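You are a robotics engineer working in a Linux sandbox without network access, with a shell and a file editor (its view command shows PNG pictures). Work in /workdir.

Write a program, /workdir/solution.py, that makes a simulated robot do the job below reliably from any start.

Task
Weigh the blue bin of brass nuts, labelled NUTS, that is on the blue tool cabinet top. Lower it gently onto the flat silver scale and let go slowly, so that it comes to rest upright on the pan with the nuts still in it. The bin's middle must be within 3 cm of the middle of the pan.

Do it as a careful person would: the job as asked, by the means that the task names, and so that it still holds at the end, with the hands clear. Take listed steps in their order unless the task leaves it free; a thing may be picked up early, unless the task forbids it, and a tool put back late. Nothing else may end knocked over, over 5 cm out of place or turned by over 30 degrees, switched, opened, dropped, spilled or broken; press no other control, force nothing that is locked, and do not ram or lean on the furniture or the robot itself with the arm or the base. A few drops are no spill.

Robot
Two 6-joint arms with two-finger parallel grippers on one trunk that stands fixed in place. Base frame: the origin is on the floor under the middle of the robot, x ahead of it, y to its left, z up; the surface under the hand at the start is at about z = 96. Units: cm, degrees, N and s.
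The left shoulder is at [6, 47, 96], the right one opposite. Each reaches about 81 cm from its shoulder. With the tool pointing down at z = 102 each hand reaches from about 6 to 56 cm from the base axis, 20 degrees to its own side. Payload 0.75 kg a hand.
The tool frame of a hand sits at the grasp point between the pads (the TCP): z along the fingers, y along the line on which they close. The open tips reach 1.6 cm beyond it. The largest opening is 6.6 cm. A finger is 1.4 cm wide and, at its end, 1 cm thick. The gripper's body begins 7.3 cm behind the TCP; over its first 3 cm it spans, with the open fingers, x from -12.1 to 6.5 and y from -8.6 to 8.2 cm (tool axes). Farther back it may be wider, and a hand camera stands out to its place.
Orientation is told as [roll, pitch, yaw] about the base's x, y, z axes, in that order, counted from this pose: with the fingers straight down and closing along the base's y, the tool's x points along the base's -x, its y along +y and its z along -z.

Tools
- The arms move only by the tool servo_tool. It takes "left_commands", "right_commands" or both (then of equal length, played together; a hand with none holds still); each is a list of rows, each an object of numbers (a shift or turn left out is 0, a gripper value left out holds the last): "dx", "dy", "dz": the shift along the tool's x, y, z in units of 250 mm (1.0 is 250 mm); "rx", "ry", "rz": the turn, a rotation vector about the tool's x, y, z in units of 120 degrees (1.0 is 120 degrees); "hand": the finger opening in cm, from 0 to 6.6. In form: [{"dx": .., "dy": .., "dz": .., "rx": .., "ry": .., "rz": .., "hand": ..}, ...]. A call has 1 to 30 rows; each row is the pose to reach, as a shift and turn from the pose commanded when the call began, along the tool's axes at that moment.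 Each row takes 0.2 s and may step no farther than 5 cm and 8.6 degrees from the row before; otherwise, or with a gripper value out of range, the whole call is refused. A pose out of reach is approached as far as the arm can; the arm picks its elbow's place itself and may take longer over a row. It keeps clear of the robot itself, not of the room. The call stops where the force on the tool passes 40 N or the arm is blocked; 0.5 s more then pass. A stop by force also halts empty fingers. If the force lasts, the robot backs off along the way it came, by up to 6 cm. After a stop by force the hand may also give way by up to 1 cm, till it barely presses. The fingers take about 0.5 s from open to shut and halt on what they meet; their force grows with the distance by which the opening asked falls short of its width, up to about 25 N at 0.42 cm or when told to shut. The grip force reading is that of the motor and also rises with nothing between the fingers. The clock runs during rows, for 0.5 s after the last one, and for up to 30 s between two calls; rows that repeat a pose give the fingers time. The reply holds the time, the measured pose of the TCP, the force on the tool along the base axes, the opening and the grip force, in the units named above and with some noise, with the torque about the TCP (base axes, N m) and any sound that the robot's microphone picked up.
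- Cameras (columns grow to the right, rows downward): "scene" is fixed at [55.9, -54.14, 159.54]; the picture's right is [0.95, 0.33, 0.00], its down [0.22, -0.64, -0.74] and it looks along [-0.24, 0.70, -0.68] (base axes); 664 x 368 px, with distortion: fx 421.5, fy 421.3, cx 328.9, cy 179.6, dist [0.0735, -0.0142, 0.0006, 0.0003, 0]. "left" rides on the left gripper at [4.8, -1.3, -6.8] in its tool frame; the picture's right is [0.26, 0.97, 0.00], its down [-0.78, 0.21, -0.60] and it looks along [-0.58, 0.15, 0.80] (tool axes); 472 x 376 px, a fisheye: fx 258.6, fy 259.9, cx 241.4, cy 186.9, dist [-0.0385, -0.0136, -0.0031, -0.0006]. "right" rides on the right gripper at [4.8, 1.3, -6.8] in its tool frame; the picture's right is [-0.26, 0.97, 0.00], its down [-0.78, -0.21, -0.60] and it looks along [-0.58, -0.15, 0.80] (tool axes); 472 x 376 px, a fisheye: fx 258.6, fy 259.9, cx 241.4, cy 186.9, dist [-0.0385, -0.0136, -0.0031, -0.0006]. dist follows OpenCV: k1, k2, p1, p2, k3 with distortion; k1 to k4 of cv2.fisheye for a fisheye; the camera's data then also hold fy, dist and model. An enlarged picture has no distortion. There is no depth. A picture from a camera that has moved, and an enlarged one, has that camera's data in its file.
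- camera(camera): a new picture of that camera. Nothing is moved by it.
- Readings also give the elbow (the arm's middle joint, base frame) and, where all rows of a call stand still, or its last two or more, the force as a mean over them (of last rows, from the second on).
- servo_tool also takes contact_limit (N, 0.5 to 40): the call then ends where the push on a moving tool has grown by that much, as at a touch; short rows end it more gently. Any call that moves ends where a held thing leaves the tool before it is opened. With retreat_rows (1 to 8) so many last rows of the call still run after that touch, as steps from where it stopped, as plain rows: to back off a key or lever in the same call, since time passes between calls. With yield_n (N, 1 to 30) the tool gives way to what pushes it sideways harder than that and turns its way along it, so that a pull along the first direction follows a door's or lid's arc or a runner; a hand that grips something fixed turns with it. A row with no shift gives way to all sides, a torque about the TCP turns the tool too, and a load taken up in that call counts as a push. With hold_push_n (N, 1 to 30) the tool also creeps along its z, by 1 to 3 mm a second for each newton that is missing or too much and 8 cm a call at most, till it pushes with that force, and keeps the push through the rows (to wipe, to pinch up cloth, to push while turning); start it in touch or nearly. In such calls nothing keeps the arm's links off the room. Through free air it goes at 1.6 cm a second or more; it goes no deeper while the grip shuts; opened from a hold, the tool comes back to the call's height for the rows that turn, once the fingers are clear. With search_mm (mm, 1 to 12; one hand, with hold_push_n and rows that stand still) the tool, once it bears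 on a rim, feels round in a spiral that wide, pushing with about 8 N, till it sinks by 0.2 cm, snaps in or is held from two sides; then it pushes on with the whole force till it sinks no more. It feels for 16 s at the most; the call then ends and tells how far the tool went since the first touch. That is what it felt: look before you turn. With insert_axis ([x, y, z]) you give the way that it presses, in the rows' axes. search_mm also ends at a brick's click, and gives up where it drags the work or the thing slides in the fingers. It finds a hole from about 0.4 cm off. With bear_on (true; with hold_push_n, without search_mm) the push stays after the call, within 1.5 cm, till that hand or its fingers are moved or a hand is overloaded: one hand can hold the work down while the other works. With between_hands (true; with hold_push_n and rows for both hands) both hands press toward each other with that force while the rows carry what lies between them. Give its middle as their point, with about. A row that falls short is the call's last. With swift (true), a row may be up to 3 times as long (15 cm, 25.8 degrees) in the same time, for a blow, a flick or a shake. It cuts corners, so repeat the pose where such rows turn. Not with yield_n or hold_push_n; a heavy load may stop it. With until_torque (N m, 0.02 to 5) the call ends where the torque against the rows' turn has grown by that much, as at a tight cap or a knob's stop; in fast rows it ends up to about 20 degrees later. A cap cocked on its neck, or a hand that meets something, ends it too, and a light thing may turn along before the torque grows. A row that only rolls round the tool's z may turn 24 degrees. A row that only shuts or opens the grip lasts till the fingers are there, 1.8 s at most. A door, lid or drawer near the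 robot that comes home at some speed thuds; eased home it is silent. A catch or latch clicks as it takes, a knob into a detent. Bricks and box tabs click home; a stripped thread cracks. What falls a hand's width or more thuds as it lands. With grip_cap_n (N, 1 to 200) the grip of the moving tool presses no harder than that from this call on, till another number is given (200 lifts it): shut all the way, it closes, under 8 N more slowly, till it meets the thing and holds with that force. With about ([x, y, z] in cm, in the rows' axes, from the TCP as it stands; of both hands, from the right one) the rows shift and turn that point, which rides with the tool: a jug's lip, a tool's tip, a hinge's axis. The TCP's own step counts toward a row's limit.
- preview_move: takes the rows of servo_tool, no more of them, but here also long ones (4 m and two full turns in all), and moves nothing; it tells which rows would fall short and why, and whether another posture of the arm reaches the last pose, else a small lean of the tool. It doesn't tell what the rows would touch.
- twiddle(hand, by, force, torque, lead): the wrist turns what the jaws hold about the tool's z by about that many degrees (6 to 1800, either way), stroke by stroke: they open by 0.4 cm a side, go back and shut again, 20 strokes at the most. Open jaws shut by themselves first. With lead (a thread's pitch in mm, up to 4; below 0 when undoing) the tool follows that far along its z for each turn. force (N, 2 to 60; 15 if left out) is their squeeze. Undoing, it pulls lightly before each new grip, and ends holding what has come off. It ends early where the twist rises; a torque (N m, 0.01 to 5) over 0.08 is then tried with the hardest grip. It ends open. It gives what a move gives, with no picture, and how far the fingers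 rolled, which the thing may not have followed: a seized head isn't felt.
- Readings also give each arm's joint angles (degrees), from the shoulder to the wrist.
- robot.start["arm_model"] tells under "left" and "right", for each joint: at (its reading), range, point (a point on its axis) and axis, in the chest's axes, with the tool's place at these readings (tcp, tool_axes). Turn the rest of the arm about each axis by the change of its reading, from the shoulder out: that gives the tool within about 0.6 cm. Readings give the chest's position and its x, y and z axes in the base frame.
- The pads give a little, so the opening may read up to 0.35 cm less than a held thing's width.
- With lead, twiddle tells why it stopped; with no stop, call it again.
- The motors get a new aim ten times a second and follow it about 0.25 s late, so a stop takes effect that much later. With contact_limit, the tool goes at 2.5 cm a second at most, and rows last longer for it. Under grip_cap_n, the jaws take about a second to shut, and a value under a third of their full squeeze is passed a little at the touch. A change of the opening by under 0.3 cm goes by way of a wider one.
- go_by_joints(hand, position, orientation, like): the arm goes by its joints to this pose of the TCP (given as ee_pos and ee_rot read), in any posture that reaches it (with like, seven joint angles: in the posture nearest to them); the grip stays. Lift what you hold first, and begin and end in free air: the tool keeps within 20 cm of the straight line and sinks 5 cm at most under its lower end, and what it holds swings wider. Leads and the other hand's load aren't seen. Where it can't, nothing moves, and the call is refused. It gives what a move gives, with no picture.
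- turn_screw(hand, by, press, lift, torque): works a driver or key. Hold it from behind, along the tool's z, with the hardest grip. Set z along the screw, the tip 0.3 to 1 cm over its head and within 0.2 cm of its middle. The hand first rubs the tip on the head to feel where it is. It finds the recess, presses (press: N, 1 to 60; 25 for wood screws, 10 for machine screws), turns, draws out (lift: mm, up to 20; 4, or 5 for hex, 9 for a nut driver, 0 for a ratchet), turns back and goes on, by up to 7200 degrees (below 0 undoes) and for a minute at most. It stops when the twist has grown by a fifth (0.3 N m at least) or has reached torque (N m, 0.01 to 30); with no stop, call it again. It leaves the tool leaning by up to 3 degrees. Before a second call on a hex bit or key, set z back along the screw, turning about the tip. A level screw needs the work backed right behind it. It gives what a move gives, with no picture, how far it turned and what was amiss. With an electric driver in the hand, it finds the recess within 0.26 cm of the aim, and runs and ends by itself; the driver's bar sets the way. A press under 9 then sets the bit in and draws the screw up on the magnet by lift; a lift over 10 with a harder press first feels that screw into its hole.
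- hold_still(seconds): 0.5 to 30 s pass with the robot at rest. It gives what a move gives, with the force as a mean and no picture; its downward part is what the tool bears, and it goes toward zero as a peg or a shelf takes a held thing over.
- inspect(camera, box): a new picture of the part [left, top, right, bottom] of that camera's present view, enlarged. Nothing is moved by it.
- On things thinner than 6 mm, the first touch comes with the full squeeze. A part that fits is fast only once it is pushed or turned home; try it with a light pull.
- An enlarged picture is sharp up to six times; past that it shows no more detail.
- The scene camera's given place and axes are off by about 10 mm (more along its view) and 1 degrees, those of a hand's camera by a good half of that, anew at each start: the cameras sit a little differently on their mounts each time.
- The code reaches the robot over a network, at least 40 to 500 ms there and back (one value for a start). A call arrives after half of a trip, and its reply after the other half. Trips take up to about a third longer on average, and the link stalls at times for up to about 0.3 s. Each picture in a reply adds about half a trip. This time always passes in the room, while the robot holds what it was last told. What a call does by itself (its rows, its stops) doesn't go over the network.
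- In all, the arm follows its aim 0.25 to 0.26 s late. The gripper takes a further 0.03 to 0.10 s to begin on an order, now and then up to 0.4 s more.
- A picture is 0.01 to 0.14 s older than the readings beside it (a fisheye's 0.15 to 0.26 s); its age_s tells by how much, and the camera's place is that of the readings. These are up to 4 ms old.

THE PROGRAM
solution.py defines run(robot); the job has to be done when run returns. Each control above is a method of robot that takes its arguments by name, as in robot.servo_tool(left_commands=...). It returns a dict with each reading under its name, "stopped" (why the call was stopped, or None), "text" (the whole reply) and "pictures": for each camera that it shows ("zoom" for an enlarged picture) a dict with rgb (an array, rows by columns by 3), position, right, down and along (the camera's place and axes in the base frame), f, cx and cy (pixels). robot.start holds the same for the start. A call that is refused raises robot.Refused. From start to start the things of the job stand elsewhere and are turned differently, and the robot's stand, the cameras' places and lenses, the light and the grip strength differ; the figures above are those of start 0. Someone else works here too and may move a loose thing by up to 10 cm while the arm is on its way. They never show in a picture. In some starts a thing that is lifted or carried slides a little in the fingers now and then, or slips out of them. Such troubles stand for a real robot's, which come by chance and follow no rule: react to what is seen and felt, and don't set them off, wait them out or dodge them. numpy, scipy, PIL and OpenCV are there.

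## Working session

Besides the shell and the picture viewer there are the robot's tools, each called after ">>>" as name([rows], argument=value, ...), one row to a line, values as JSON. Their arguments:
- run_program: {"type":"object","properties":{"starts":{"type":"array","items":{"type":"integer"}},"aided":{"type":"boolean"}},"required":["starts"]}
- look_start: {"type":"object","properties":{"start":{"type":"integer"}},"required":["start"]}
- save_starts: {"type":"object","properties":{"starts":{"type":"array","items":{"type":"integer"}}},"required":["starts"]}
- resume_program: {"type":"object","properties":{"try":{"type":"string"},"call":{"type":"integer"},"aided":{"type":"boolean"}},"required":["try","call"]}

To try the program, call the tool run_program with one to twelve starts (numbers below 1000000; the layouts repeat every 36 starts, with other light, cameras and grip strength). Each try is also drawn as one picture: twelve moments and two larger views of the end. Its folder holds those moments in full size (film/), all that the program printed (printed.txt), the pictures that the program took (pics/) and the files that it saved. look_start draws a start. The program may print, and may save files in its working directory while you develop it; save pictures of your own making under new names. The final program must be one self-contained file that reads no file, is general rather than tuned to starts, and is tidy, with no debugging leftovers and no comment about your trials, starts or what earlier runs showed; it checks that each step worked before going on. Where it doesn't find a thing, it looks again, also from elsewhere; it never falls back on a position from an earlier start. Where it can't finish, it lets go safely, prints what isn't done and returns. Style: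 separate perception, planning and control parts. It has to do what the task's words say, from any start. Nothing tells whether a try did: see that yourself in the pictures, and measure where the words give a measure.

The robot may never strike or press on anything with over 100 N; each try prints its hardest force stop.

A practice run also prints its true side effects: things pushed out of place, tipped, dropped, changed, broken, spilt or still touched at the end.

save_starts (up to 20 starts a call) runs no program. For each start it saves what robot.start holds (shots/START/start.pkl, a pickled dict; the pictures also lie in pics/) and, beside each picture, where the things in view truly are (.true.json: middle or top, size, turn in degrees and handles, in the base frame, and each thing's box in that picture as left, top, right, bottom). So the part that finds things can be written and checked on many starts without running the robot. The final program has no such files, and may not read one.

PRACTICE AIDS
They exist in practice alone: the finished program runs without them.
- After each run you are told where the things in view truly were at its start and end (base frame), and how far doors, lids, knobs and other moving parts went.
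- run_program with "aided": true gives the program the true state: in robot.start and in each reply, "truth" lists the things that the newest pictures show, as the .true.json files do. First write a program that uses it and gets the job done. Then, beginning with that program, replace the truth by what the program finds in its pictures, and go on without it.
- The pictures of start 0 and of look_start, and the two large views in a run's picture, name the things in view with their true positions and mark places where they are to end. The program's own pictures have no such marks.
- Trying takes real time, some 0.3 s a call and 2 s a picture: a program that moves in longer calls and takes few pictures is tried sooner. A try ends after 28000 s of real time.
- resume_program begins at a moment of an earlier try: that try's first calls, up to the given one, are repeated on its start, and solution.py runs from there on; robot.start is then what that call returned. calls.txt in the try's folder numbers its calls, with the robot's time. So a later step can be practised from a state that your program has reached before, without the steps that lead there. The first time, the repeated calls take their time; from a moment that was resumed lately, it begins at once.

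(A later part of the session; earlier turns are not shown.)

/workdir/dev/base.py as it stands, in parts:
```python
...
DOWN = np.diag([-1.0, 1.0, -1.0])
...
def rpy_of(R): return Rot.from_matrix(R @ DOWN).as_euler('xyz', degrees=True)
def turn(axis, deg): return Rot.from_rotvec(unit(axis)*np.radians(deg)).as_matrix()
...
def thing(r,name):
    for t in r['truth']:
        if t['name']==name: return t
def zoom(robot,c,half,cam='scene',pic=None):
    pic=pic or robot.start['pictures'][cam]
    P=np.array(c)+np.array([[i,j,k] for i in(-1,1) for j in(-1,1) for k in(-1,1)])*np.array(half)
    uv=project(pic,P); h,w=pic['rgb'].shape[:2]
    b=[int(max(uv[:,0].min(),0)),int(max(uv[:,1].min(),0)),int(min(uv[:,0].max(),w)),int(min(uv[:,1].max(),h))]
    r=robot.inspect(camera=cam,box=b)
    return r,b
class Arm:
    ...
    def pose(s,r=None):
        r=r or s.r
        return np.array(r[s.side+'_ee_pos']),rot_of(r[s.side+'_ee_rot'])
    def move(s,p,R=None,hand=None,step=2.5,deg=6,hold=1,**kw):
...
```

>>> run_program(starts=[0,1,2,4,7,9,13,26], aided=true)

```text
start 0: the program ran to its end; ended at 54 s after 23 calls; force stops 0; side effects: none; picture: runs/007_start0/film.png
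truly, at the start (base frame, cm): blue parts bin middle [39.0, 18.5, 100.4], turned -90.0 degrees; kitchen scale pan top [41.8, -14.4, 97.8], turned -90.0 degrees; brass thumb nut middle [31.4, 16.2, 97.2], turned -80.0 degrees; kitchen scale tare button middle [31.4, -19.9, 97.9], slid to -0.0 (shut 0.0, open 0.2); brass thumb nut middle [35.0, 19.4, 97.2], turned -85.0 degrees; kitchen scale middle [40.0, -14.4, 96.9], turned -90.0 degrees; brass thumb nut middle [39.1, 21.2, 97.2], turned -96.0 degrees; top blue tool cabinet drawer middle [38.1, -7.0, 84.1], slid to 0.0 (shut 0.0, open 37.5); rubber stamp middle [50.0, -27.4, 99.9], turned -80.0 degrees; paint brush middle [39.0, 36.0, 90.8], turned -10.0 degrees; seal offcut middle [60.4, -11.4, 96.7], turned -90.0 degrees; marker pen middle [60.0, 18.6, 96.9], turned -78.0 degrees; scrap tin middle [62.0, -11.4, 99.0], turned -90.0 degrees; seal offcut middle [62.0, -11.4, 96.7], turned -84.0 degrees; seal offcut middle [63.6, -11.4, 96.7], turned -78.0 degrees; ink pad middle [62.0, -26.4, 96.8], turned -90.0 degrees
truly, at the end (base frame, cm): blue parts bin middle [42.2, -13.2, 102.2], turned -105.0 degrees; kitchen scale pan top [41.8, -14.4, 97.8], turned -90.0 degrees; brass thumb nut middle [34.3, -13.4, 99.0], turned -95.0 degrees; brass thumb nut middle [38.6, -11.3, 99.0], turned -100.0 degrees; brass thumb nut middle [43.0, -10.6, 99.0], turned -111.0 degrees; kitchen scale middle [40.0, -14.4, 96.9], turned -90.0 degrees; kitchen scale tare button middle [31.4, -19.9, 97.9], slid to -0.0 (shut 0.0, open 0.2); top blue tool cabinet drawer middle [38.1, -7.0, 84.1], slid to 0.0 (shut 0.0, open 37.5); rubber stamp middle [50.0, -27.4, 99.9], turned -80.0 degrees; seal offcut middle [60.4, -11.4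, 96.7], turned -90.0 degrees; scrap tin middle [62.0, -11.4, 99.0], turned -90.0 degrees; seal offcut middle [62.0, -11.4, 96.7], turned -84.0 degrees; seal offcut middle [63.6, -11.4, 96.7], turned -78.0 degrees; ink pad middle [62.0, -26.4, 96.8], turned -90.0 degrees; marker pen middle [60.0, 18.6, 96.9], turned -78.0 degrees; second blue tool cabinet drawer middle [38.1, -7.0, 69.4], slid to 0.0 (shut 0.0, open 37.5)
truly, parts that move: kitchen scale tare button slides from 0 (shut) to 2 (open) mm: -0 at the start, -0 to -0 on the way, -0 at the end; top blue tool cabinet drawer slides from 0 (shut) to 375 (open) mm: 0 at the start, 0 to 0 on the way, 0 at the end; second blue tool cabinet drawer slides from 0 (shut) to 375 (open) mm: 0 at the start, 0 to 0 on the way, 0 at the end
(40, 'left', 1)
above 9.0 [27.68, 23.59, 111.43] [-0.1, -40.5, -89.7] w 5.0 0.0 | bin ([39.0, 18.5, 100.4], -90.0, 0, 96.0) pan [41.8, -14.4, 97.8] []
near 11.6 [27.45, 18.74, 107.04] [0.9, -40.7, -90.7] w 5.0 0.0 | bin ([39.0, 18.5, 100.4], -90.0, 0, 96.0) pan [41.8, -14.4, 97.8] []
down 13.6 [27.39, 18.72, 103.18] [0.7, -40.7, -90.5] w 5.0 0.0 | bin ([39.0, 18.5, 100.4], -90.0, 0, 96.0) pan [41.8, -14.4, 97.8] []
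shut 15.7 [27.44, 18.7, 103.08] [1.7, -40.8, -91.7] w 0.32 25.0 | bin ([39.0, 18.1, 100.4], -92.0, 0, 96.0) pan [41.8, -14.4, 97.8] []
lift 18.8 [27.32, 18.66, 105.79] [5.3, -39.0, -92.9] w 0.27 25.2 | bin ([38.9, 18.5, 103.3], -90.0, 2, 98.5) pan [41.8, -14.4, 97.8] []
x 21.0 [30.61, 18.73, 106.68] [6.7, -39.8, -93.8] w 0.27 24.6 | bin ([42.3, 18.6, 104.4], -90.0, 2, 99.5) pan [41.8, -14.4, 97.8] []
carry 23.6 [30.62, 11.83, 106.74] [6.6, -39.8, -97.3] w 0.27 25.2 | bin ([42.3, 11.0, 104.4], -94.0, 2, 99.5) pan [41.8, -14.4, 97.8] []
carry 26.1 [30.72, 4.68, 106.72] [6.7, -39.5, -100.7] w 0.27 24.9 | bin ([42.3, 3.2, 104.4], -97.0, 2, 99.5) pan [41.8, -14.4, 97.8] []
carry 28.7 [30.87, -2.54, 106.7] [6.6, -39.5, -104.2] w 0.27 24.9 | bin ([42.3, -4.7, 104.3], -101.0, 2, 99.5) pan [41.8, -14.4, 97.8] []
carry 31.3 [31.04, -9.85, 106.61] [6.7, -39.3, -107.8] w 0.27 24.8 | bin ([42.3, -12.7, 104.3], -104.0, 2, 99.3) pan [41.8, -14.4, 97.8] []
hold 37.1 [31.03, -9.92, 106.66] [6.8, -39.3, -107.9] w 0.27 25.4 | bin ([42.3, -12.8, 104.4], -104.0, 2, 99.4) pan [41.8, -14.4, 97.8] []
lower 39.7 [31.09, -10.08, 105.06] [6.6, -39.2, -107.6] w 0.27 25.6 | bin ([42.4, -12.9, 102.7], -104.0, 2, 97.8) pan [41.8, -14.4, 97.8] []
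lower 41.7 [31.01, -9.96, 104.94] [3.4, -40.1, -106.1] w 0.27 25.3 | bin ([42.2, -13.0, 102.3], -105.0, 1, 97.8) pan [41.8, -14.4, 97.8] []
lower 43.3 [31.04, -10.15, 104.85] [3.4, -40.8, -106.1] w 0.27 25.0 | bin ([42.2, -13.2, 102.2], -105.0, 0, 97.8) pan [41.8, -14.4, 97.8] []
open 50.6 [31.04, -10.14, 104.87] [3.4, -40.8, -106.1] w 3.96 0.1 | bin ([42.2, -13.2, 102.2], -105.0, 0, 97.8) pan [41.8, -14.4, 97.8] []
up 53.8 [31.06, -5.54, 110.92] [0.6, -38.8, -104.7] w 3.96 0.1 | bin ([42.2, -13.2, 102.2], -105.0, 0, 97.8) pan [41.8, -14.4, 97.8] []

start 1: the program ran to its end; ended at 47 s after 23 calls; force stops 0; side effects: none; picture: runs/007_start1/film.png
truly, at the start (base frame, cm): blue parts bin middle [39.5, 29.8, 100.4], turned -90.0 degrees; kitchen scale pan top [41.8, -5.6, 97.8], turned -90.0 degrees; brass thumb nut middle [31.9, 27.5, 97.2], turned -80.0 degrees; brass thumb nut middle [35.5, 30.7, 97.2], turned -85.0 degrees; brass thumb nut middle [39.6, 32.5, 97.2], turned -96.0 degrees; kitchen scale middle [40.0, -5.6, 96.9], turned -90.0 degrees; top blue tool cabinet drawer middle [38.1, 8.0, 84.1], slid to 0.0 (shut 0.0, open 37.5); kitchen scale tare button middle [31.4, -11.1, 97.9], slid to -0.0 (shut 0.0, open 0.2); marker pen middle [60.0, 27.4, 96.9], turned -78.0 degrees; rubber stamp middle [50.0, -18.6, 99.9], turned -80.0 degrees; paint brush middle [39.0, 51.0, 90.8], turned -10.0 degrees; scrap tin middle [62.0, -2.6, 99.0], turned -90.0 degrees
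truly, at the end (base frame, cm): blue parts bin middle [42.1, -3.9, 102.2], turned -103.0 degrees; kitchen scale pan top [41.8, -5.6, 97.8], turned -90.0 degrees; brass thumb nut middle [34.3, -4.4, 99.0], turned -94.0 degrees; brass thumb nut middle [38.5, -2.1, 99.0], turned -98.0 degrees; brass thumb nut middle [42.8, -1.3, 99.0], turned -110.0 degrees; kitchen scale middle [40.0, -5.6, 96.9], turned -90.0 degrees; kitchen scale tare button middle [31.4, -11.1, 97.9], slid to -0.0 (shut 0.0, open 0.2); top blue tool cabinet drawer middle [38.1, 8.0, 84.1], slid to 0.0 (shut 0.0, open 37.5); rubber stamp middle [50.0, -18.6, 99.9], turned -80.0 degrees; scrap tin middle [62.0, -2.6, 99.0], turned -90.0 degrees; ink pad middle [62.0, -17.6, 96.8], turned -90.0 degrees; marker pen middle [60.0, 27.4, 96.9], turned -78.0 degrees; second blue tool cabinet drawer middle [38.1, 8.0, 69.4], slid to 0.0 (shut 0.0, open 37.5)
truly, parts that move: top blue tool cabinet drawer slides from 0 (shut) to 375 (open) mm: 0 at the start, 0 to 0 on the way, 0 at the end; kitchen scale tare button slides from 0 (shut) to 2 (open) mm: -0 at the start, -0 to -0 on the way, -0 at the end; second blue tool cabinet drawer slides from 0 (shut) to 375 (open) mm: 0 at the start, 0 to 0 on the way, 0 at the end
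(14, 'left', 1)
above 5.2 [28.01, 34.65, 111.27] [-0.5, -14.2, -89.6] w 5.01 0.1 | bin ([39.5, 29.8, 100.4], -90.0, 0, 96.0) pan [41.8, -5.6, 97.8] []
near 7.6 [27.94, 29.79, 106.86] [0.5, -14.7, -90.4] w 5.01 0.2 | bin ([39.5, 29.8, 100.4], -90.0, 0, 96.0) pan [41.8, -5.6, 97.8] []
down 9.4 [27.96, 29.75, 102.91] [0.5, -14.5, -90.3] w 5.01 0.0 | bin ([39.5, 29.8, 100.4], -90.0, 0, 96.0) pan [41.8, -5.6, 97.8] []
shut 11.3 [28.02, 29.71, 102.85] [0.8, -14.5, -90.5] w 0.39 24.0 | bin ([39.5, 29.8, 100.4], -90.0, 0, 96.0) pan [41.8, -5.6, 97.8] []
lift 14.1 [27.9, 29.82, 106.14] [4.5, -13.7, -90.7] w 0.29 24.4 | bin ([39.4, 30.2, 103.8], -89.0, 1, 99.2) pan [41.8, -5.6, 97.8] []
x 15.8 [30.52, 30.12, 106.65] [5.3, -14.0, -90.9] w 0.29 23.8 | bin ([42.0, 30.5, 104.5], -89.0, 1, 99.8) pan [41.8, -5.6, 97.8] []
carry 18.2 [30.54, 22.46, 106.65] [5.5, -13.7, -94.5] w 0.29 24.1 | bin ([42.1, 22.1, 104.6], -93.0, 2, 99.8) pan [41.8, -5.6, 97.8] []
carry 20.5 [30.83, 14.48, 106.76] [5.9, -13.9, -98.0] w 0.29 24.3 | bin ([42.3, 13.4, 104.8], -96.0, 2, 100.0) pan [41.8, -5.6, 97.8] []
carry 22.9 [30.93, 6.57, 106.67] [5.7, -13.7, -101.5] w 0.29 24.3 | bin ([42.3, 4.8, 104.7], -99.0, 2, 99.9) pan [41.8, -5.6, 97.8] []
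carry 25.3 [31.13, -1.03, 106.72] [5.9, -13.5, -105.0] w 0.29 23.7 | bin ([42.4, -3.4, 104.8], -103.0, 2, 100.0) pan [41.8, -5.6, 97.8] []
hold 30.8 [31.1, -1.12, 106.77] [5.9, -13.5, -105.0] w 0.29 23.9 | bin ([42.4, -3.5, 104.9], -103.0, 2, 100.0) pan [41.8, -5.6, 97.8] []
lower 33.2 [31.15, -1.29, 104.67] [5.3, -13.0, -104.6] w 0.29 24.2 | bin ([42.4, -3.6, 102.7], -103.0, 2, 97.9) pan [41.8, -5.6, 97.8] []
lower 35.0 [30.93, -1.27, 104.76] [2.6, -13.8, -104.6] w 0.29 23.9 | bin ([42.0, -3.8, 102.3], -103.0, 1, 97.8) pan [41.8, -5.6, 97.8] []
lower 36.3 [30.98, -1.37, 104.47] [2.7, -14.0, -104.6] w 0.29 24.3 | bin ([42.1, -3.9, 102.2], -103.0, 0, 97.8) pan [41.8, -5.6, 97.8] []
open 44.0 [30.98, -1.57, 103.86] [2.7, -14.3, -104.4] w 4.05 0.0 | bin ([42.1, -3.9, 102.2], -103.0, 0, 97.8) pan [41.8, -5.6, 97.8] []
up 46.9 [31.09, 3.16, 111.27] [0.6, -12.5, -104.0] w 4.05 0.1 | bin ([42.1, -3.9, 102.2], -103.0, 0, 97.8) pan [41.8, -5.6, 97.8] []

start 2: the program ran to its end; ended at 51 s after 23 calls; force stops 0; side effects: none; picture: runs/007_start2/film.png
truly, at the start (base frame, cm): blue parts bin middle [40.2, 14.4, 100.4], turned -90.0 degrees; kitchen scale pan top [41.8, -17.4, 97.8], turned -90.0 degrees; kitchen scale tare button middle [31.4, -22.9, 97.9], slid to -0.0 (shut 0.0, open 0.2); brass thumb nut middle [32.6, 12.1, 97.2], turned -80.0 degrees; kitchen scale middle [40.0, -17.4, 96.9], turned -90.0 degrees; brass thumb nut middle [36.2, 15.3, 97.2], turned -85.0 degrees; brass thumb nut middle [40.3, 17.1, 97.2], turned -96.0 degrees; rubber stamp middle [50.0, -30.4, 99.9], turned -80.0 degrees; top blue tool cabinet drawer middle [38.1, -2.0, 84.1], slid to 0.0 (shut 0.0, open 37.5); scrap tin middle [62.0, -14.4, 99.0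], turned -90.0 degrees; ink pad middle [62.0, -29.4, 96.8], turned -90.0 degrees; marker pen middle [60.0, 15.6, 96.9], turned -78.0 degrees; paint brush middle [39.0, 41.0, 90.8], turned -10.0 degrees
truly, at the end (base frame, cm): blue parts bin middle [41.8, -16.1, 102.2], turned -105.0 degrees; kitchen scale pan top [41.8, -17.4, 97.8], turned -90.0 degrees; brass thumb nut middle [33.9, -16.4, 99.0], turned -95.0 degrees; kitchen scale tare button middle [31.4, -22.9, 97.9], slid to -0.0 (shut 0.0, open 0.2); brass thumb nut middle [38.1, -14.2, 99.0], turned -100.0 degrees; kitchen scale middle [40.0, -17.4, 96.9], turned -90.0 degrees; brass thumb nut middle [42.5, -13.5, 99.0], turned -111.0 degrees; measuring jug middle [38.0, 59.0, 97.2], turned -70.0 degrees; rubber stamp middle [50.0, -30.4, 99.9], turned -80.0 degrees; paint brush middle [39.0, 41.0, 90.8], turned -10.0 degrees; top blue tool cabinet drawer middle [38.1, -2.0, 84.1], slid to 0.0 (shut 0.0, open 37.5); scrap tin middle [62.0, -14.4, 99.0], turned -90.0 degrees; lid middle [62.0, 45.0, 116.0], turned -90.0 degrees; ink pad middle [62.0, -29.4, 96.8], turned -90.0 degrees; distilled water jug middle [62.0, 45.0, 103.4], turned -90.0 degrees; lid middle [64.0, 62.5, 100.6], turned -90.0 degrees
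truly, parts that move: kitchen scale tare button slides from 0 (shut) to 2 (open) mm: -0 at the start, -0 to -0 on the way, -0 at the end; top blue tool cabinet drawer slides from 0 (shut) to 375 (open) mm: 0 at the start, 0 to 0 on the way, 0 at the end; second blue tool cabinet drawer slides from 0 (shut) to 375 (open) mm: 0 at the start, 0 to 0 on the way, 0 at the end
(44, 'right', -1)
above 9.0 [28.51, 9.13, 111.47] [-0.5, -43.5, 90.0] w 5.01 0.0 | bin ([40.2, 14.4, 100.4], -90.0, 0, 96.0) pan [41.8, -17.4, 97.8] []
near 11.4 [28.75, 14.12, 106.54] [-0.4, -43.5, 90.2] w 5.01 0.1 | bin ([40.2, 14.4, 100.4], -90.0, 0, 96.0) pan [41.8, -17.4, 97.8] []
down 13.3 [28.86, 14.33, 102.04] [-0.3, -43.2, 90.0] w 5.01 0.1 | bin ([40.2, 14.4, 100.4], -90.0, 0, 96.0) pan [41.8, -17.4, 97.8] []
shut 15.5 [28.88, 14.34, 101.99] [-1.4, -43.3, 91.5] w 0.29 31.8 | bin ([40.0, 14.7, 100.4], -89.0, 0, 96.0) pan [41.8, -17.4, 97.8] []
lift 18.4 [28.68, 14.48, 104.68] [-6.7, -41.7, 94.2] w 0.27 32.7 | bin ([39.8, 14.2, 103.5], -92.0, 2, 98.6) pan [41.8, -17.4, 97.8] []
x 20.1 [30.74, 14.25, 106.48] [-7.6, -43.0, 94.6] w 0.27 31.8 | bin ([41.9, 13.9, 105.3], -92.0, 2, 100.5) pan [41.8, -17.4, 97.8] []
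carry 22.3 [31.07, 7.9, 104.26] [-6.2, -41.0, 90.6] w 0.27 31.9 | bin ([42.2, 6.9, 103.0], -95.0, 2, 98.1) pan [41.8, -17.4, 97.8] []
carry 24.6 [30.84, 1.14, 104.79] [-5.9, -41.4, 86.9] w 0.27 31.7 | bin ([41.9, -0.5, 103.4], -98.0, 2, 98.6) pan [41.8, -17.4, 97.8] []
carry 26.9 [30.89, -5.98, 105.3] [-6.4, -41.9, 83.9] w 0.27 33.1 | bin ([41.9, -8.3, 104.0], -102.0, 2, 99.2) pan [41.8, -17.4, 97.8] []
carry 29.1 [31.17, -12.84, 105.9] [-6.4, -42.6, 80.2] w 0.27 32.0 | bin ([42.0, -15.9, 104.6], -105.0, 1, 99.8) pan [41.8, -17.4, 97.8] []
hold 34.8 [31.09, -12.94, 105.86] [-6.3, -42.5, 80.1] w 0.27 31.4 | bin ([41.9, -16.0, 104.5], -105.0, 1, 99.7) pan [41.8, -17.4, 97.8] []
lower 37.2 [31.01, -12.99, 104.9] [-6.7, -43.1, 80.5] w 0.27 31.9 | bin ([41.9, -16.1, 103.6], -105.0, 2, 98.9) pan [41.8, -17.4, 97.8] []
lower 39.1 [30.81, -13.21, 104.8] [-2.2, -44.3, 77.3] w 0.27 32.6 | bin ([41.6, -16.3, 102.8], -105.0, 2, 97.9) pan [41.8, -17.4, 97.8] []
lower 40.5 [30.92, -13.12, 104.39] [-2.8, -44.3, 78.2] w 0.27 32.0 | bin ([41.7, -16.1, 102.5], -105.0, 1, 97.8) pan [41.8, -17.4, 97.8] []
open 47.6 [30.91, -13.17, 104.31] [-2.9, -44.0, 78.3] w 4.02 0.1 | bin ([41.8, -16.1, 102.2], -105.0, 0, 97.8) pan [41.8, -17.4, 97.8] []
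up 50.7 [31.08, -17.88, 111.94] [-1.9, -43.0, 77.5] w 4.02 0.0 | bin ([41.8, -16.1, 102.2], -105.0, 0, 97.8) pan [41.8, -17.4, 97.8] []

start 4: the program ran to its end; ended at 48 s after 23 calls; force stops 0; side effects: none; picture: runs/007_start4/film.png
truly, at the start (base frame, cm): blue parts bin middle [48.8, 15.7, 100.4], turned -90.0 degrees; kitchen scale pan top [51.8, -7.2, 97.8], turned -90.0 degrees; kitchen scale tare button middle [41.4, -12.7, 97.9], slid to -0.0 (shut 0.0, open 0.2); kitchen scale middle [50.0, -7.2, 96.9], turned -90.0 degrees; measuring jug middle [48.0, 69.0, 97.2], turned -70.0 degrees; brass thumb nut middle [44.8, 16.6, 97.2], turned -85.0 degrees; rubber stamp middle [60.0, -20.2, 99.9], turned -80.0 degrees; paint brush middle [49.0, 51.0, 90.8], turned -10.0 degrees; top blue tool cabinet drawer middle [48.1, 8.0, 84.1], slid to 0.0 (shut 0.0, open 37.5)
truly, at the end (base frame, cm): blue parts bin middle [52.0, -5.5, 102.2], turned -106.0 degrees; kitchen scale pan top [51.8, -7.2, 97.8], turned -90.0 degrees; kitchen scale middle [50.0, -7.2, 96.9], turned -90.0 degrees; kitchen scale tare button middle [41.4, -12.7, 97.9], slid to -0.0 (shut 0.0, open 0.2); top blue tool cabinet drawer middle [48.1, 8.0, 84.1], slid to 0.0 (shut 0.0, open 37.5); rubber stamp middle [60.0, -20.2, 99.9], turned -80.0 degrees; scrap tin middle [72.0, -4.2, 99.0], turned -90.0 degrees; ink pad middle [72.0, -19.2, 96.8], turned -90.0 degrees; marker pen middle [70.0, 25.8, 96.9], turned -78.0 degrees; second blue tool cabinet drawer middle [48.1, 8.0, 69.4], slid to 0.0 (shut 0.0, open 37.5)
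truly, parts that move: kitchen scale tare button slides from 0 (shut) to 2 (open) mm: -0 at the start, -0 to -0 on the way, -0 at the end; top blue tool cabinet drawer slides from 0 (shut) to 375 (open) mm: 0 at the start, 0 to 0 on the way, 0 at the end; second blue tool cabinet drawer slides from 0 (shut) to 375 (open) mm: 0 at the start, 0 to 0 on the way, 0 at the end
(42, 'left', 1)
above 9.3 [36.97, 20.98, 110.91] [-0.6, -40.5, -89.5] w 5.0 0.1 | bin ([48.8, 15.7, 100.4], -90.0, 0, 96.0) pan [51.8, -7.2, 97.8] []
near 11.8 [37.22, 15.94, 106.35] [0.5, -40.8, -90.3] w 5.0 0.1 | bin ([48.8, 15.7, 100.4], -90.0, 0, 96.0) pan [51.8, -7.2, 97.8] []
down 13.5 [37.21, 15.84, 102.3] [0.4, -40.9, -90.5] w 5.0 0.1 | bin ([48.8, 15.7, 100.4], -90.0, 0, 96.0) pan [51.8, -7.2, 97.8] []
shut 15.7 [37.5, 15.87, 102.29] [1.9, -41.2, -91.7] w 0.34 27.2 | bin ([48.6, 14.9, 100.4], -94.0, 0, 96.0) pan [51.8, -7.2, 97.8] []
lift 18.7 [37.42, 15.74, 104.57] [4.2, -39.3, -92.6] w 0.27 27.2 | bin ([48.7, 15.5, 102.5], -91.0, 2, 97.7) pan [51.8, -7.2, 97.8] []
x 20.4 [40.75, 15.95, 105.87] [6.4, -40.2, -93.6] w 0.27 26.8 | bin ([52.0, 15.7, 104.1], -90.0, 1, 99.4) pan [51.8, -7.2, 97.8] []
carry 22.2 [40.87, 11.33, 105.82] [6.2, -40.3, -97.1] w 0.27 26.9 | bin ([52.2, 10.5, 104.0], -94.0, 1, 99.4) pan [51.8, -7.2, 97.8] []
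carry 24.0 [40.91, 6.69, 105.63] [6.5, -40.0, -101.0] w 0.27 27.0 | bin ([52.2, 5.2, 103.9], -97.0, 1, 99.1) pan [51.8, -7.2, 97.8] []
carry 25.9 [40.98, 2.0, 105.47] [6.6, -40.0, -104.3] w 0.27 26.8 | bin ([52.2, -0.1, 103.7], -100.0, 1, 99.0) pan [51.8, -7.2, 97.8] []
carry 27.6 [40.98, -2.66, 105.23] [6.2, -40.1, -107.8] w 0.27 27.2 | bin ([52.1, -5.5, 103.4], -104.0, 1, 98.8) pan [51.8, -7.2, 97.8] []
hold 33.2 [41.0, -2.71, 105.26] [6.3, -40.1, -107.9] w 0.27 27.2 | bin ([52.1, -5.5, 103.5], -104.0, 1, 98.8) pan [51.8, -7.2, 97.8] []
lower 35.6 [41.1, -2.96, 104.12] [6.1, -41.1, -107.7] w 0.27 27.0 | bin ([52.1, -5.8, 102.3], -104.0, 1, 97.8) pan [51.8, -7.2, 97.8] []
lower 37.4 [41.18, -2.74, 104.16] [4.1, -41.0, -107.0] w 0.27 27.1 | bin ([52.2, -5.8, 102.2], -105.0, 0, 97.8) pan [51.8, -7.2, 97.8] []
lower 38.8 [41.24, -2.76, 104.12] [4.3, -41.3, -107.1] w 0.27 27.5 | bin ([52.2, -5.8, 102.2], -105.0, 0, 97.8) pan [51.8, -7.2, 97.8] []
open 44.8 [41.11, -2.75, 103.23] [2.5, -40.7, -105.5] w 3.97 0.1 | bin ([52.1, -5.8, 102.2], -105.0, 0, 97.8) pan [51.8, -7.2, 97.8] []
up 47.7 [41.47, 1.62, 109.72] [-0.6, -39.7, -103.5] w 3.97 0.0 | bin ([52.0, -5.5, 102.2], -106.0, 0, 97.8) pan [51.8, -7.2, 97.8] []

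start 7: the program ran to its end; ended at 46 s after 23 calls; force stops 0; side effects: none; picture: runs/007_start7/film.png
truly, at the start (base frame, cm): blue parts bin middle [44.6, 13.2, 100.4], turned -90.0 degrees; kitchen scale pan top [41.8, -21.4, 97.8], turned -90.0 degrees; kitchen scale tare button middle [31.4, -26.9, 97.9], slid to -0.0 (shut 0.0, open 0.2); measuring jug middle [38.0, 49.0, 97.2], turned -70.0 degrees; kitchen scale middle [40.0, -21.4, 96.9], turned -90.0 degrees; brass thumb nut middle [37.0, 10.9, 97.2], turned -80.0 degrees; top blue tool cabinet drawer middle [38.1, -12.0, 84.1], slid to 0.0 (shut 0.0, open 37.5); blue polishing cloth middle [50.3, 70.3, 90.1]; brass thumb nut middle [40.6, 14.1, 97.2], turned -85.0 degrees; rubber stamp middle [50.0, -34.4, 99.9], turned -80.0 degrees; brass thumb nut middle [44.7, 15.9, 97.2], turned -96.0 degrees; lid middle [64.0, 52.5, 100.6], turned -90.0 degrees; scrap tin middle [62.0, -18.4, 99.0], turned -90.0 degrees; paint brush middle [39.0, 31.0, 90.8], turned -10.0 degrees; desk lamp middle [52.1, 90.0, 112.8], turned -90.0 degrees; parts wash tub middle [64.0, 52.5, 95.4], turned -90.0 degrees
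truly, at the end (base frame, cm): blue parts bin middle [41.4, -20.6, 102.2], turned -105.0 degrees; kitchen scale pan top [41.8, -21.4, 97.8], turned -90.0 degrees; brass thumb nut middle [33.4, -21.5, 99.0], turned -101.0 degrees; brass thumb nut middle [38.1, -19.8, 99.0], turned -110.0 degrees; kitchen scale middle [40.0, -21.4, 96.9], turned -90.0 degrees; brass thumb nut middle [42.4, -19.8, 99.0], turned -126.0 degrees; measuring jug middle [38.0, 49.0, 97.2], turned -70.0 degrees; top blue tool cabinet drawer middle [38.1, -12.0, 84.1], slid to 0.0 (shut 0.0, open 37.5); scrap tin middle [62.0, -18.4, 99.0], turned -90.0 degrees; paint brush middle [39.0, 31.0, 90.8], turned -10.0 degrees; ink pad middle [62.0, -33.4, 96.8], turned -90.0 degrees; lid middle [62.0, 35.0, 116.0], turned -90.0 degrees; lid middle [64.0, 52.5, 100.6], turned -90.0 degrees; distilled water jug middle [62.0, 35.0, 103.4], turned -90.0 degrees; blue polishing cloth middle [50.3, 70.3, 90.1]; parts wash tub middle [64.0, 52.5, 95.4], turned -90.0 degrees
truly, parts that move: kitchen scale tare button slides from 0 (shut) to 2 (open) mm: -0 at the start, -0 to -0 on the way, -0 at the end; top blue tool cabinet drawer slides from 0 (shut) to 375 (open) mm: 0 at the start, 0 to 0 on the way, 0 at the end; second blue tool cabinet drawer slides from 0 (shut) to 375 (open) mm: 0 at the start, 0 to 0 on the way, 0 at the end
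(46, 'right', -1)
above 6.3 [32.73, 8.01, 111.54] [-0.2, -45.8, 90.1] w 4.99 0.1 | bin ([44.6, 13.2, 100.4], -90.0, 0, 96.0) pan [41.8, -21.4, 97.8] []
near 8.6 [32.93, 12.95, 106.61] [0.0, -45.4, 90.1] w 4.99 0.1 | bin ([44.6, 13.2, 100.4], -90.0, 0, 96.0) pan [41.8, -21.4, 97.8] []
down 10.4 [33.06, 13.21, 102.17] [0.0, -45.3, 90.0] w 4.99 0.1 | bin ([44.6, 13.2, 100.4], -90.0, 0, 96.0) pan [41.8, -21.4, 97.8] []
shut 12.3 [33.01, 13.21, 102.11] [1.1, -45.6, 89.2] w 0.27 33.0 | bin ([43.7, 13.3, 100.4], -89.0, 0, 96.0) pan [41.8, -21.4, 97.8] []
lift 15.1 [33.16, 13.28, 104.46] [-5.8, -43.7, 93.6] w 0.27 33.1 | bin ([43.9, 13.3, 103.9], -90.0, 5, 98.3) pan [41.8, -21.4, 97.8] []
x 16.5 [31.28, 13.49, 103.83] [-5.5, -43.1, 93.5] w 0.27 32.4 | bin ([41.9, 13.6, 103.2], -90.0, 5, 97.6) pan [41.8, -21.4, 97.8] []
carry 18.9 [30.91, 5.85, 104.45] [-5.7, -43.2, 90.4] w 0.27 32.9 | bin ([41.6, 5.3, 104.0], -93.0, 5, 98.3) pan [41.8, -21.4, 97.8] []
carry 21.2 [30.92, -1.63, 105.11] [-5.5, -43.7, 86.8] w 0.27 32.8 | bin ([41.7, -3.0, 104.7], -96.0, 5, 99.1) pan [41.8, -21.4, 97.8] []
carry 23.6 [30.84, -9.14, 105.76] [-5.9, -44.3, 83.5] w 0.27 33.0 | bin ([41.6, -11.3, 105.4], -100.0, 5, 99.8) pan [41.8, -21.4, 97.8] []
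carry 26.0 [31.13, -16.93, 106.13] [-6.2, -45.0, 80.1] w 0.27 33.1 | bin ([41.8, -20.0, 105.8], -104.0, 5, 100.2) pan [41.8, -21.4, 97.8] []
hold 31.5 [31.06, -17.01, 106.13] [-6.1, -44.9, 80.0] w 0.27 32.8 | bin ([41.7, -20.1, 105.8], -104.0, 5, 100.2) pan [41.8, -21.4, 97.8] []
lower 33.9 [30.95, -17.12, 105.19] [-6.5, -45.3, 80.3] w 0.27 33.2 | bin ([41.6, -20.2, 104.8], -103.0, 6, 99.2) pan [41.8, -21.4, 97.8] []
lower 35.6 [30.84, -17.17, 104.73] [-2.3, -46.3, 77.4] w 0.27 33.3 | bin ([41.5, -20.3, 103.7], -103.0, 3, 98.8) pan [41.8, -21.4, 97.8] []
lower 37.0 [30.8, -17.16, 104.32] [-2.0, -46.2, 77.3] w 0.27 32.3 | bin ([41.5, -20.3, 103.2], -103.0, 2, 98.3) pan [41.8, -21.4, 97.8] []
open 43.0 [30.89, -17.19, 104.22] [-2.7, -46.4, 78.1] w 3.99 0.1 | bin ([41.4, -20.6, 102.2], -105.0, 0, 97.8) pan [41.8, -21.4, 97.8] []
up 46.0 [31.07, -22.07, 112.19] [-1.0, -45.4, 76.7] w 3.99 0.1 | bin ([41.4, -20.6, 102.2], -105.0, 0, 97.8) pan [41.8, -21.4, 97.8] []

start 9: the program ran to its end; ended at 45 s after 23 calls; force stops 0; side effects: none; picture: runs/007_start9/film.png
truly, at the start (base frame, cm): blue parts bin middle [43.6, 4.9, 100.4], turned -90.0 degrees; kitchen scale pan top [41.8, -31.1, 97.8], turned -90.0 degrees; measuring jug middle [38.0, 44.0, 97.2], turned -70.0 degrees; kitchen scale tare button middle [31.4, -36.6, 97.9], slid to -0.0 (shut 0.0, open 0.2); kitchen scale middle [40.0, -31.1, 96.9], turned -90.0 degrees; brass thumb nut middle [36.0, 2.6, 97.2], turned -80.0 degrees; top blue tool cabinet drawer middle [38.1, -17.0, 84.1], slid to 0.0 (shut 0.0, open 37.5); paint brush middle [39.0, 26.0, 90.8], turned -10.0 degrees; rubber stamp middle [50.0, -44.1, 99.9], turned -80.0 degrees; lid middle [62.0, 30.0, 116.0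], turned -90.0 degrees; lid middle [64.0, 47.5, 100.6], turned -90.0 degrees; blue polishing cloth middle [50.3, 65.3, 90.1]; distilled water jug middle [62.0, 30.0, 103.4], turned -90.0 degrees; scrap tin middle [62.0, -28.1, 99.0], turned -90.0 degrees; parts wash tub middle [64.0, 47.5, 95.4], turned -90.0 degrees; ink pad middle [62.0, -43.1, 96.8], turned -90.0 degrees
truly, at the end (base frame, cm): blue parts bin middle [42.1, -29.0, 102.2], turned -104.0 degrees; kitchen scale pan top [41.8, -31.1, 97.8], turned -90.0 degrees; brass thumb nut middle [34.1, -29.4, 99.0], turned -95.0 degrees; kitchen scale tare button middle [31.4, -36.6, 97.9], slid to -0.0 (shut 0.0, open 0.2); brass thumb nut middle [38.4, -27.2, 99.0], turned -99.0 degrees; kitchen scale middle [40.0, -31.1, 96.9], turned -90.0 degrees; brass thumb nut middle [42.8, -26.4, 99.0], turned -110.0 degrees; measuring jug middle [38.0, 44.0, 97.2], turned -70.0 degrees; rubber stamp middle [50.0, -44.1, 99.9], turned -80.0 degrees; top blue tool cabinet drawer middle [38.1, -17.0, 84.1], slid to 0.0 (shut 0.0, open 37.5); scrap tin middle [62.0, -28.1, 99.0], turned -90.0 degrees; ink pad middle [62.0, -43.1, 96.8], turned -90.0 degrees; paint brush middle [39.0, 26.0, 90.8], turned -10.0 degrees; blue polishing cloth middle [50.3, 65.3, 90.1]; lid middle [62.0, 30.0, 116.0], turned -90.0 degrees; lid middle [64.0, 47.5, 100.6], turned -90.0 degrees
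truly, parts that move: kitchen scale tare button slides from 0 (shut) to 2 (open) mm: -0 at the start, -0 to -0 on the way, -0 at the end; top blue tool cabinet drawer slides from 0 (shut) to 375 (open) mm: 0 at the start, 0 to 0 on the way, 0 at the end; second blue tool cabinet drawer slides from 0 (shut) to 375 (open) mm: 0 at the start, 0 to 0 on the way, 0 at the end
(24, 'right', -1)
above 5.3 [32.13, -0.28, 111.36] [-0.1, -23.8, 89.7] w 5.0 0.0 | bin ([43.6, 4.9, 100.4], -90.0, 0, 96.0) pan [41.8, -31.1, 97.8] []
near 7.6 [31.96, 4.62, 106.44] [0.0, -23.6, 89.9] w 5.0 0.0 | bin ([43.6, 4.9, 100.4], -90.0, 0, 96.0) pan [41.8, -31.1, 97.8] []
down 9.4 [32.17, 4.87, 101.13] [0.5, -22.6, 89.5] w 5.0 0.1 | bin ([43.6, 4.9, 100.4], -90.0, 0, 96.0) pan [41.8, -31.1, 97.8] []
shut 11.6 [32.44, 4.7, 101.91] [-1.3, -23.0, 91.2] w 0.47 33.1 | bin ([43.7, 5.1, 100.8], -88.0, 2, 96.0) pan [41.8, -31.1, 97.8] []
lift 14.3 [32.32, 4.83, 105.17] [-5.4, -22.1, 91.9] w 0.28 33.3 | bin ([43.5, 4.7, 103.9], -90.0, 2, 98.9) pan [41.8, -31.1, 97.8] []
x 15.6 [31.35, 5.15, 104.38] [-5.1, -21.3, 91.9] w 0.28 33.0 | bin ([42.5, 5.0, 103.0], -90.0, 3, 97.8) pan [41.8, -31.1, 97.8] []
carry 18.0 [30.9, -2.74, 104.93] [-4.9, -21.8, 88.2] w 0.28 33.1 | bin ([42.0, -3.5, 103.5], -94.0, 3, 98.3) pan [41.8, -31.1, 97.8] []
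carry 20.3 [31.11, -10.64, 105.64] [-5.2, -22.0, 84.8] w 0.28 32.3 | bin ([42.2, -12.0, 104.2], -98.0, 3, 99.2) pan [41.8, -31.1, 97.8] []
carry 22.7 [31.13, -18.72, 106.02] [-5.2, -22.7, 81.2] w 0.28 33.3 | bin ([42.1, -20.6, 104.7], -102.0, 2, 99.8) pan [41.8, -31.1, 97.8] []
carry 25.1 [31.3, -26.68, 106.47] [-5.2, -23.3, 77.5] w 0.28 33.3 | bin ([42.2, -29.1, 105.3], -105.0, 2, 100.3) pan [41.8, -31.1, 97.8] []
hold 30.6 [31.21, -26.73, 106.42] [-5.1, -23.2, 77.5] w 0.28 33.3 | bin ([42.1, -29.2, 105.2], -105.0, 2, 100.2) pan [41.8, -31.1, 97.8] []
lower 33.0 [31.06, -26.86, 104.94] [-5.2, -23.1, 77.6] w 0.28 32.8 | bin ([42.0, -29.3, 103.7], -105.0, 2, 98.8) pan [41.8, -31.1, 97.8] []
lower 34.7 [30.93, -26.98, 104.72] [-2.7, -24.2, 77.0] w 0.28 33.4 | bin ([41.8, -29.2, 103.2], -105.0, 5, 97.7) pan [41.8, -31.1, 97.8] []
lower 36.1 [31.05, -27.01, 104.34] [-3.3, -24.3, 77.6] w 0.28 33.1 | bin ([42.0, -29.1, 103.0], -104.0, 4, 97.7) pan [41.8, -31.1, 97.8] []
open 41.6 [30.95, -26.91, 104.1] [-2.4, -24.4, 76.9] w 3.98 0.1 | bin ([42.1, -29.0, 102.2], -104.0, 0, 97.8) pan [41.8, -31.1, 97.8] []
up 44.5 [31.05, -31.79, 112.31] [-1.3, -23.6, 76.3] w 3.98 0.1 | bin ([42.1, -29.0, 102.2], -104.0, 0, 97.8) pan [41.8, -31.1, 97.8] []

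start 13: the program ran to its end; ended at 53 s after 23 calls; force stops 0; side effects: none; picture: runs/007_start13/film.png
truly, at the start (base frame, cm): blue parts bin middle [50.1, 19.8, 100.4], turned -90.0 degrees; kitchen scale pan top [51.8, -10.1, 97.8], turned -90.0 degrees; kitchen scale tare button middle [41.4, -15.6, 97.9], slid to -0.0 (shut 0.0, open 0.2); kitchen scale middle [50.0, -10.1, 96.9], turned -90.0 degrees; measuring jug middle [48.0, 59.0, 97.2], turned -70.0 degrees; top blue tool cabinet drawer middle [48.1, -2.0, 84.1], slid to 0.0 (shut 0.0, open 37.5); rubber stamp middle [60.0, -23.1, 99.9], turned -80.0 degrees; brass thumb nut middle [46.1, 20.7, 97.2], turned -85.0 degrees; paint brush middle [49.0, 41.0, 90.8], turned -10.0 degrees
truly, at the end (base frame, cm): blue parts bin middle [51.9, -7.7, 102.2], turned -106.0 degrees; kitchen scale pan top [51.8, -10.1, 97.8], turned -90.0 degrees; kitchen scale middle [50.0, -10.1, 96.9], turned -90.0 degrees; kitchen scale tare button middle [41.4, -15.6, 97.9], slid to -0.0 (shut 0.0, open 0.2); top blue tool cabinet drawer middle [48.1, -2.0, 84.1], slid to 0.0 (shut 0.0, open 37.5); scrap tin middle [72.0, -7.1, 99.0], turned -90.0 degrees; ink pad middle [72.0, -22.1, 96.8], turned -90.0 degrees; marker pen middle [70.0, 22.9, 96.9], turned -78.0 degrees; second blue tool cabinet drawer middle [48.1, -2.0, 69.4], slid to 0.0 (shut 0.0, open 37.5)
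truly, parts that move: kitchen scale tare button slides from 0 (shut) to 2 (open) mm: -0 at the start, -0 to -0 on the way, -0 at the end; top blue tool cabinet drawer slides from 0 (shut) to 375 (open) mm: 0 at the start, 0 to 0 on the way, 0 at the end; second blue tool cabinet drawer slides from 0 (shut) to 375 (open) mm: 0 at the start, 0 to 0 on the way, 0 at the end
(50, 'left', 1)
above 9.3 [38.29, 25.04, 110.85] [-0.5, -48.8, -89.3] w 5.02 0.0 | bin ([50.1, 19.8, 100.4], -90.0, 0, 96.0) pan [51.8, -10.1, 97.8] []
near 11.8 [38.57, 20.04, 106.45] [0.6, -49.1, -90.4] w 5.02 0.0 | bin ([50.1, 19.8, 100.4], -90.0, 0, 96.0) pan [51.8, -10.1, 97.8] []
down 13.8 [38.51, 20.0, 102.49] [0.6, -49.2, -90.5] w 5.02 0.0 | bin ([50.1, 19.8, 100.4], -90.0, 0, 96.0) pan [51.8, -10.1, 97.8] []
shut 16.2 [38.54, 19.95, 102.47] [2.1, -49.2, -92.3] w 0.35 27.6 | bin ([49.7, 18.8, 100.4], -95.0, 0, 96.0) pan [51.8, -10.1, 97.8] []
lift 19.1 [38.62, 19.94, 104.74] [4.5, -47.9, -93.3] w 0.26 27.9 | bin ([49.8, 19.8, 102.1], -90.0, 3, 97.1) pan [51.8, -10.1, 97.8] []
x 21.1 [40.57, 19.98, 106.01] [6.9, -48.5, -94.9] w 0.26 27.9 | bin ([51.8, 19.8, 103.7], -90.0, 1, 99.0) pan [51.8, -10.1, 97.8] []
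carry 23.4 [40.71, 13.79, 105.66] [7.2, -48.3, -98.6] w 0.26 28.0 | bin ([51.9, 13.0, 103.4], -93.0, 1, 98.8) pan [51.8, -10.1, 97.8] []
carry 25.8 [40.84, 7.34, 105.58] [6.6, -48.1, -101.6] w 0.26 27.9 | bin ([52.0, 5.9, 103.2], -97.0, 1, 98.5) pan [51.8, -10.1, 97.8] []
carry 28.2 [40.97, 0.86, 105.34] [7.1, -48.0, -105.4] w 0.26 28.3 | bin ([52.1, -1.1, 103.1], -100.0, 1, 98.4) pan [51.8, -10.1, 97.8] []
carry 30.6 [41.03, -5.65, 105.06] [6.6, -47.9, -108.5] w 0.26 27.4 | bin ([52.0, -8.2, 102.7], -103.0, 1, 98.0) pan [51.8, -10.1, 97.8] []
hold 36.3 [41.07, -5.72, 105.11] [6.8, -48.0, -108.7] w 0.26 27.9 | bin ([52.0, -8.3, 102.8], -103.0, 1, 98.1) pan [51.8, -10.1, 97.8] []
lower 38.9 [41.22, -5.88, 104.35] [7.7, -48.9, -109.4] w 0.26 28.3 | bin ([52.2, -8.6, 102.2], -104.0, 0, 97.8) pan [51.8, -10.1, 97.8] []
lower 41.1 [41.23, -5.56, 104.33] [5.8, -49.0, -108.9] w 0.31 27.8 | bin ([52.1, -8.5, 102.2], -105.0, 0, 97.8) pan [51.8, -10.1, 97.8] []
lower 42.6 [41.3, -5.65, 104.34] [5.8, -49.6, -108.8] w 0.31 28.1 | bin ([52.1, -8.6, 102.2], -105.0, 0, 97.8) pan [51.8, -10.1, 97.8] []
open 50.1 [41.31, -5.65, 104.42] [6.3, -49.5, -109.5] w 3.99 0.1 | bin ([52.2, -8.6, 102.2], -105.0, 0, 97.8) pan [51.8, -10.1, 97.8] []
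up 53.3 [41.01, -0.95, 109.51] [3.8, -49.0, -107.7] w 3.99 0.2 | bin ([51.9, -7.7, 102.2], -106.0, 0, 97.8) pan [51.8, -10.1, 97.8] []

start 26: the program ran to its end; ended at 47 s after 23 calls; force stops 0; side effects: none; picture: runs/007_start26/film.png
truly, at the start (base frame, cm): blue parts bin middle [55.7, -46.6, 100.4], turned -90.0 degrees; kitchen scale pan top [46.8, -63.9, 97.8], turned -90.0 degrees; brass thumb nut middle [48.1, -48.9, 97.2], turned -80.0 degrees; brass thumb nut middle [51.7, -45.7, 97.2], turned -85.0 degrees; brass thumb nut middle [55.7, -43.9, 97.2], turned -96.0 degrees; kitchen scale middle [45.0, -63.9, 96.9], turned -90.0 degrees; kitchen scale tare button middle [36.4, -69.4, 97.9], slid to -0.0 (shut 0.0, open 0.2); paint brush middle [44.0, -14.0, 90.8], turned -10.0 degrees; desk lamp middle [57.1, 45.0, 112.8], turned -90.0 degrees; top blue tool cabinet drawer middle [43.1, -57.0, 84.1], slid to 0.0 (shut 0.0, open 37.5); marker pen middle [65.0, -30.9, 96.9], turned -78.0 degrees
truly, at the end (base frame, cm): blue parts bin middle [46.8, -62.2, 102.2], turned -103.0 degrees; kitchen scale pan top [46.8, -63.9, 97.8], turned -90.0 degrees; brass thumb nut middle [38.7, -62.7, 99.0], turned -93.0 degrees; kitchen scale tare button middle [36.4, -69.4, 97.9], slid to -0.0 (shut 0.0, open 0.2); brass thumb nut middle [42.9, -60.4, 99.0], turned -98.0 degrees; kitchen scale middle [45.0, -63.9, 96.9], turned -90.0 degrees; brass thumb nut middle [47.3, -59.6, 99.0], turned -109.0 degrees; rubber stamp middle [55.0, -76.9, 99.9], turned -80.0 degrees; top blue tool cabinet drawer middle [43.1, -57.0, 84.1], slid to 0.0 (shut 0.0, open 37.5); seal offcut middle [65.4, -60.9, 96.7], turned -90.0 degrees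; scrap tin middle [67.0, -60.9, 99.0], turned -90.0 degrees; seal offcut middle [67.0, -60.9, 96.7], turned -84.0 degrees; ink pad middle [67.0, -75.9, 96.8], turned -90.0 degrees; seal offcut middle [68.6, -60.9, 96.7], turned -78.0 degrees; desk lamp middle [57.1, 45.0, 112.8], turned -90.0 degrees
truly, parts that move: kitchen scale tare button slides from 0 (shut) to 2 (open) mm: -0 at the start, -0 to -0 on the way, -0 at the end; top blue tool cabinet drawer slides from 0 (shut) to 375 (open) mm: 0 at the start, 0 to 0 on the way, 0 at the end; second blue tool cabinet drawer slides from 0 (shut) to 375 (open) mm: 0 at the start, 0 to 0 on the way, 0 at the end
(10, 'right', -1)
above 6.0 [44.05, -51.49, 111.52] [-0.1, -10.2, 89.8] w 4.97 0.1 | bin ([55.7, -46.6, 100.4], -90.0, 0, 96.0) pan [46.8, -63.9, 97.8] []
near 8.5 [44.48, -46.63, 105.7] [1.5, -10.4, 89.7] w 4.97 0.1 | bin ([55.7, -46.6, 100.4], -90.0, 0, 96.0) pan [46.8, -63.9, 97.8] []
down 10.4 [44.37, -46.55, 101.79] [1.1, -10.4, 89.4] w 4.97 0.0 | bin ([55.7, -46.6, 100.4], -90.0, 0, 96.0) pan [46.8, -63.9, 97.8] []
shut 12.6 [44.42, -46.54, 102.21] [0.1, -10.4, 89.7] w 0.38 33.1 | bin ([55.8, -46.5, 100.6], -90.0, 1, 96.0) pan [46.8, -63.9, 97.8] []
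lift 15.5 [44.23, -46.53, 105.26] [-3.1, -10.4, 90.4] w 0.26 33.1 | bin ([55.6, -46.4, 103.8], -89.0, 0, 99.4) pan [46.8, -63.9, 97.8] []
x 18.6 [36.24, -46.68, 106.24] [-4.4, -10.4, 90.5] w 0.26 33.4 | bin ([47.6, -46.7, 105.0], -89.0, 1, 100.4) pan [46.8, -63.9, 97.8] []
carry 20.3 [35.96, -49.79, 106.23] [-4.5, -10.2, 87.2] w 0.26 32.8 | bin ([47.3, -50.5, 105.0], -93.0, 1, 100.4) pan [46.8, -63.9, 97.8] []
carry 22.1 [35.63, -53.03, 106.71] [-5.4, -10.3, 83.7] w 0.26 32.5 | bin ([46.9, -54.4, 105.6], -96.0, 2, 100.9) pan [46.8, -63.9, 97.8] []
carry 23.8 [35.55, -56.23, 106.75] [-5.4, -10.5, 80.3] w 0.26 32.7 | bin ([46.7, -58.2, 105.7], -100.0, 2, 100.9) pan [46.8, -63.9, 97.8] []
carry 25.5 [35.78, -59.42, 106.75] [-5.3, -10.4, 76.7] w 0.26 33.0 | bin ([46.7, -62.1, 105.6], -103.0, 1, 100.9) pan [46.8, -63.9, 97.8] []
hold 31.2 [35.83, -59.48, 106.82] [-5.4, -10.4, 76.7] w 0.26 32.8 | bin ([46.8, -62.2, 105.7], -103.0, 2, 101.0) pan [46.8, -63.9, 97.8] []
lower 33.7 [35.84, -59.55, 105.5] [-5.6, -10.4, 76.9] w 0.26 33.5 | bin ([46.8, -62.2, 104.5], -103.0, 2, 99.7) pan [46.8, -63.9, 97.8] []
lower 35.7 [35.69, -59.51, 104.24] [-2.0, -10.4, 76.2] w 0.26 32.9 | bin ([46.6, -62.1, 102.5], -103.0, 2, 97.8) pan [46.8, -63.9, 97.8] []
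lower 37.2 [35.82, -59.59, 104.16] [-2.1, -10.4, 76.2] w 0.25 32.6 | bin ([46.7, -62.2, 102.5], -103.0, 1, 97.8) pan [46.8, -63.9, 97.8] []
open 44.1 [35.82, -59.57, 104.19] [-2.1, -10.4, 76.2] w 3.99 0.0 | bin ([46.8, -62.2, 102.2], -103.0, 0, 97.8) pan [46.8, -63.9, 97.8] []
up 47.2 [35.92, -64.48, 112.86] [-2.1, -10.3, 76.2] w 3.99 0.0 | bin ([46.8, -62.2, 102.2], -103.0, 0, 97.8) pan [46.8, -63.9, 97.8] []
```

```bash
cd /workdir; cat dev/base.py > solution.py; cat >> solution.py <<'E'
def frame(yaw,phi,sg,lean=0):
    return turn([0,0,1],yaw)@turn([0,1,0],-lean)@turn([1,0,0],-sg*phi)@turn([0,0,1],-sg*90)@DOWN
def run(robot):
    a=Arm(robot,'left')
    a.move([32,30,114],frame(0,20,1),hand=6.6)
    for phi,dx,dy in ((45,-1.5,0),(45,0,0),(45,1.3,0),(30,1.3,0),(45,-1.5,2)):
        t=thing(robot.camera(camera='scene'),'blue parts bin'); b=np.array(t['centre']); y=t['yaw']+90
        R=frame(y,phi,1)
        g=np.array([b[0],b[1],104.8])+turn([0,0,1],y)@[-11.6+dx,dy,0]
        a.move(g+[0,0,4],R)
        out=[]
        for d in np.arange(0,5.6,.5):
            a.move(g-[0,0,d],step=.5)
            p,Q=a.pose(); t=thing(a.r,'blue parts bin')
            out.append(f"{d}:{104.8-p[2]:.1f}/{rpy_of(Q)[1]:.0f}/{np.linalg.norm(t['centre']-b):.1f}")
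            if d==2.5: robot.camera(camera='left'); zoom(robot,g+[0,4,4],(9,7,6))
        print(phi,dx,dy,' '.join(out))
        a.move(g+[0,0,4],R,step=1)
E
```

```text
(no output)
```

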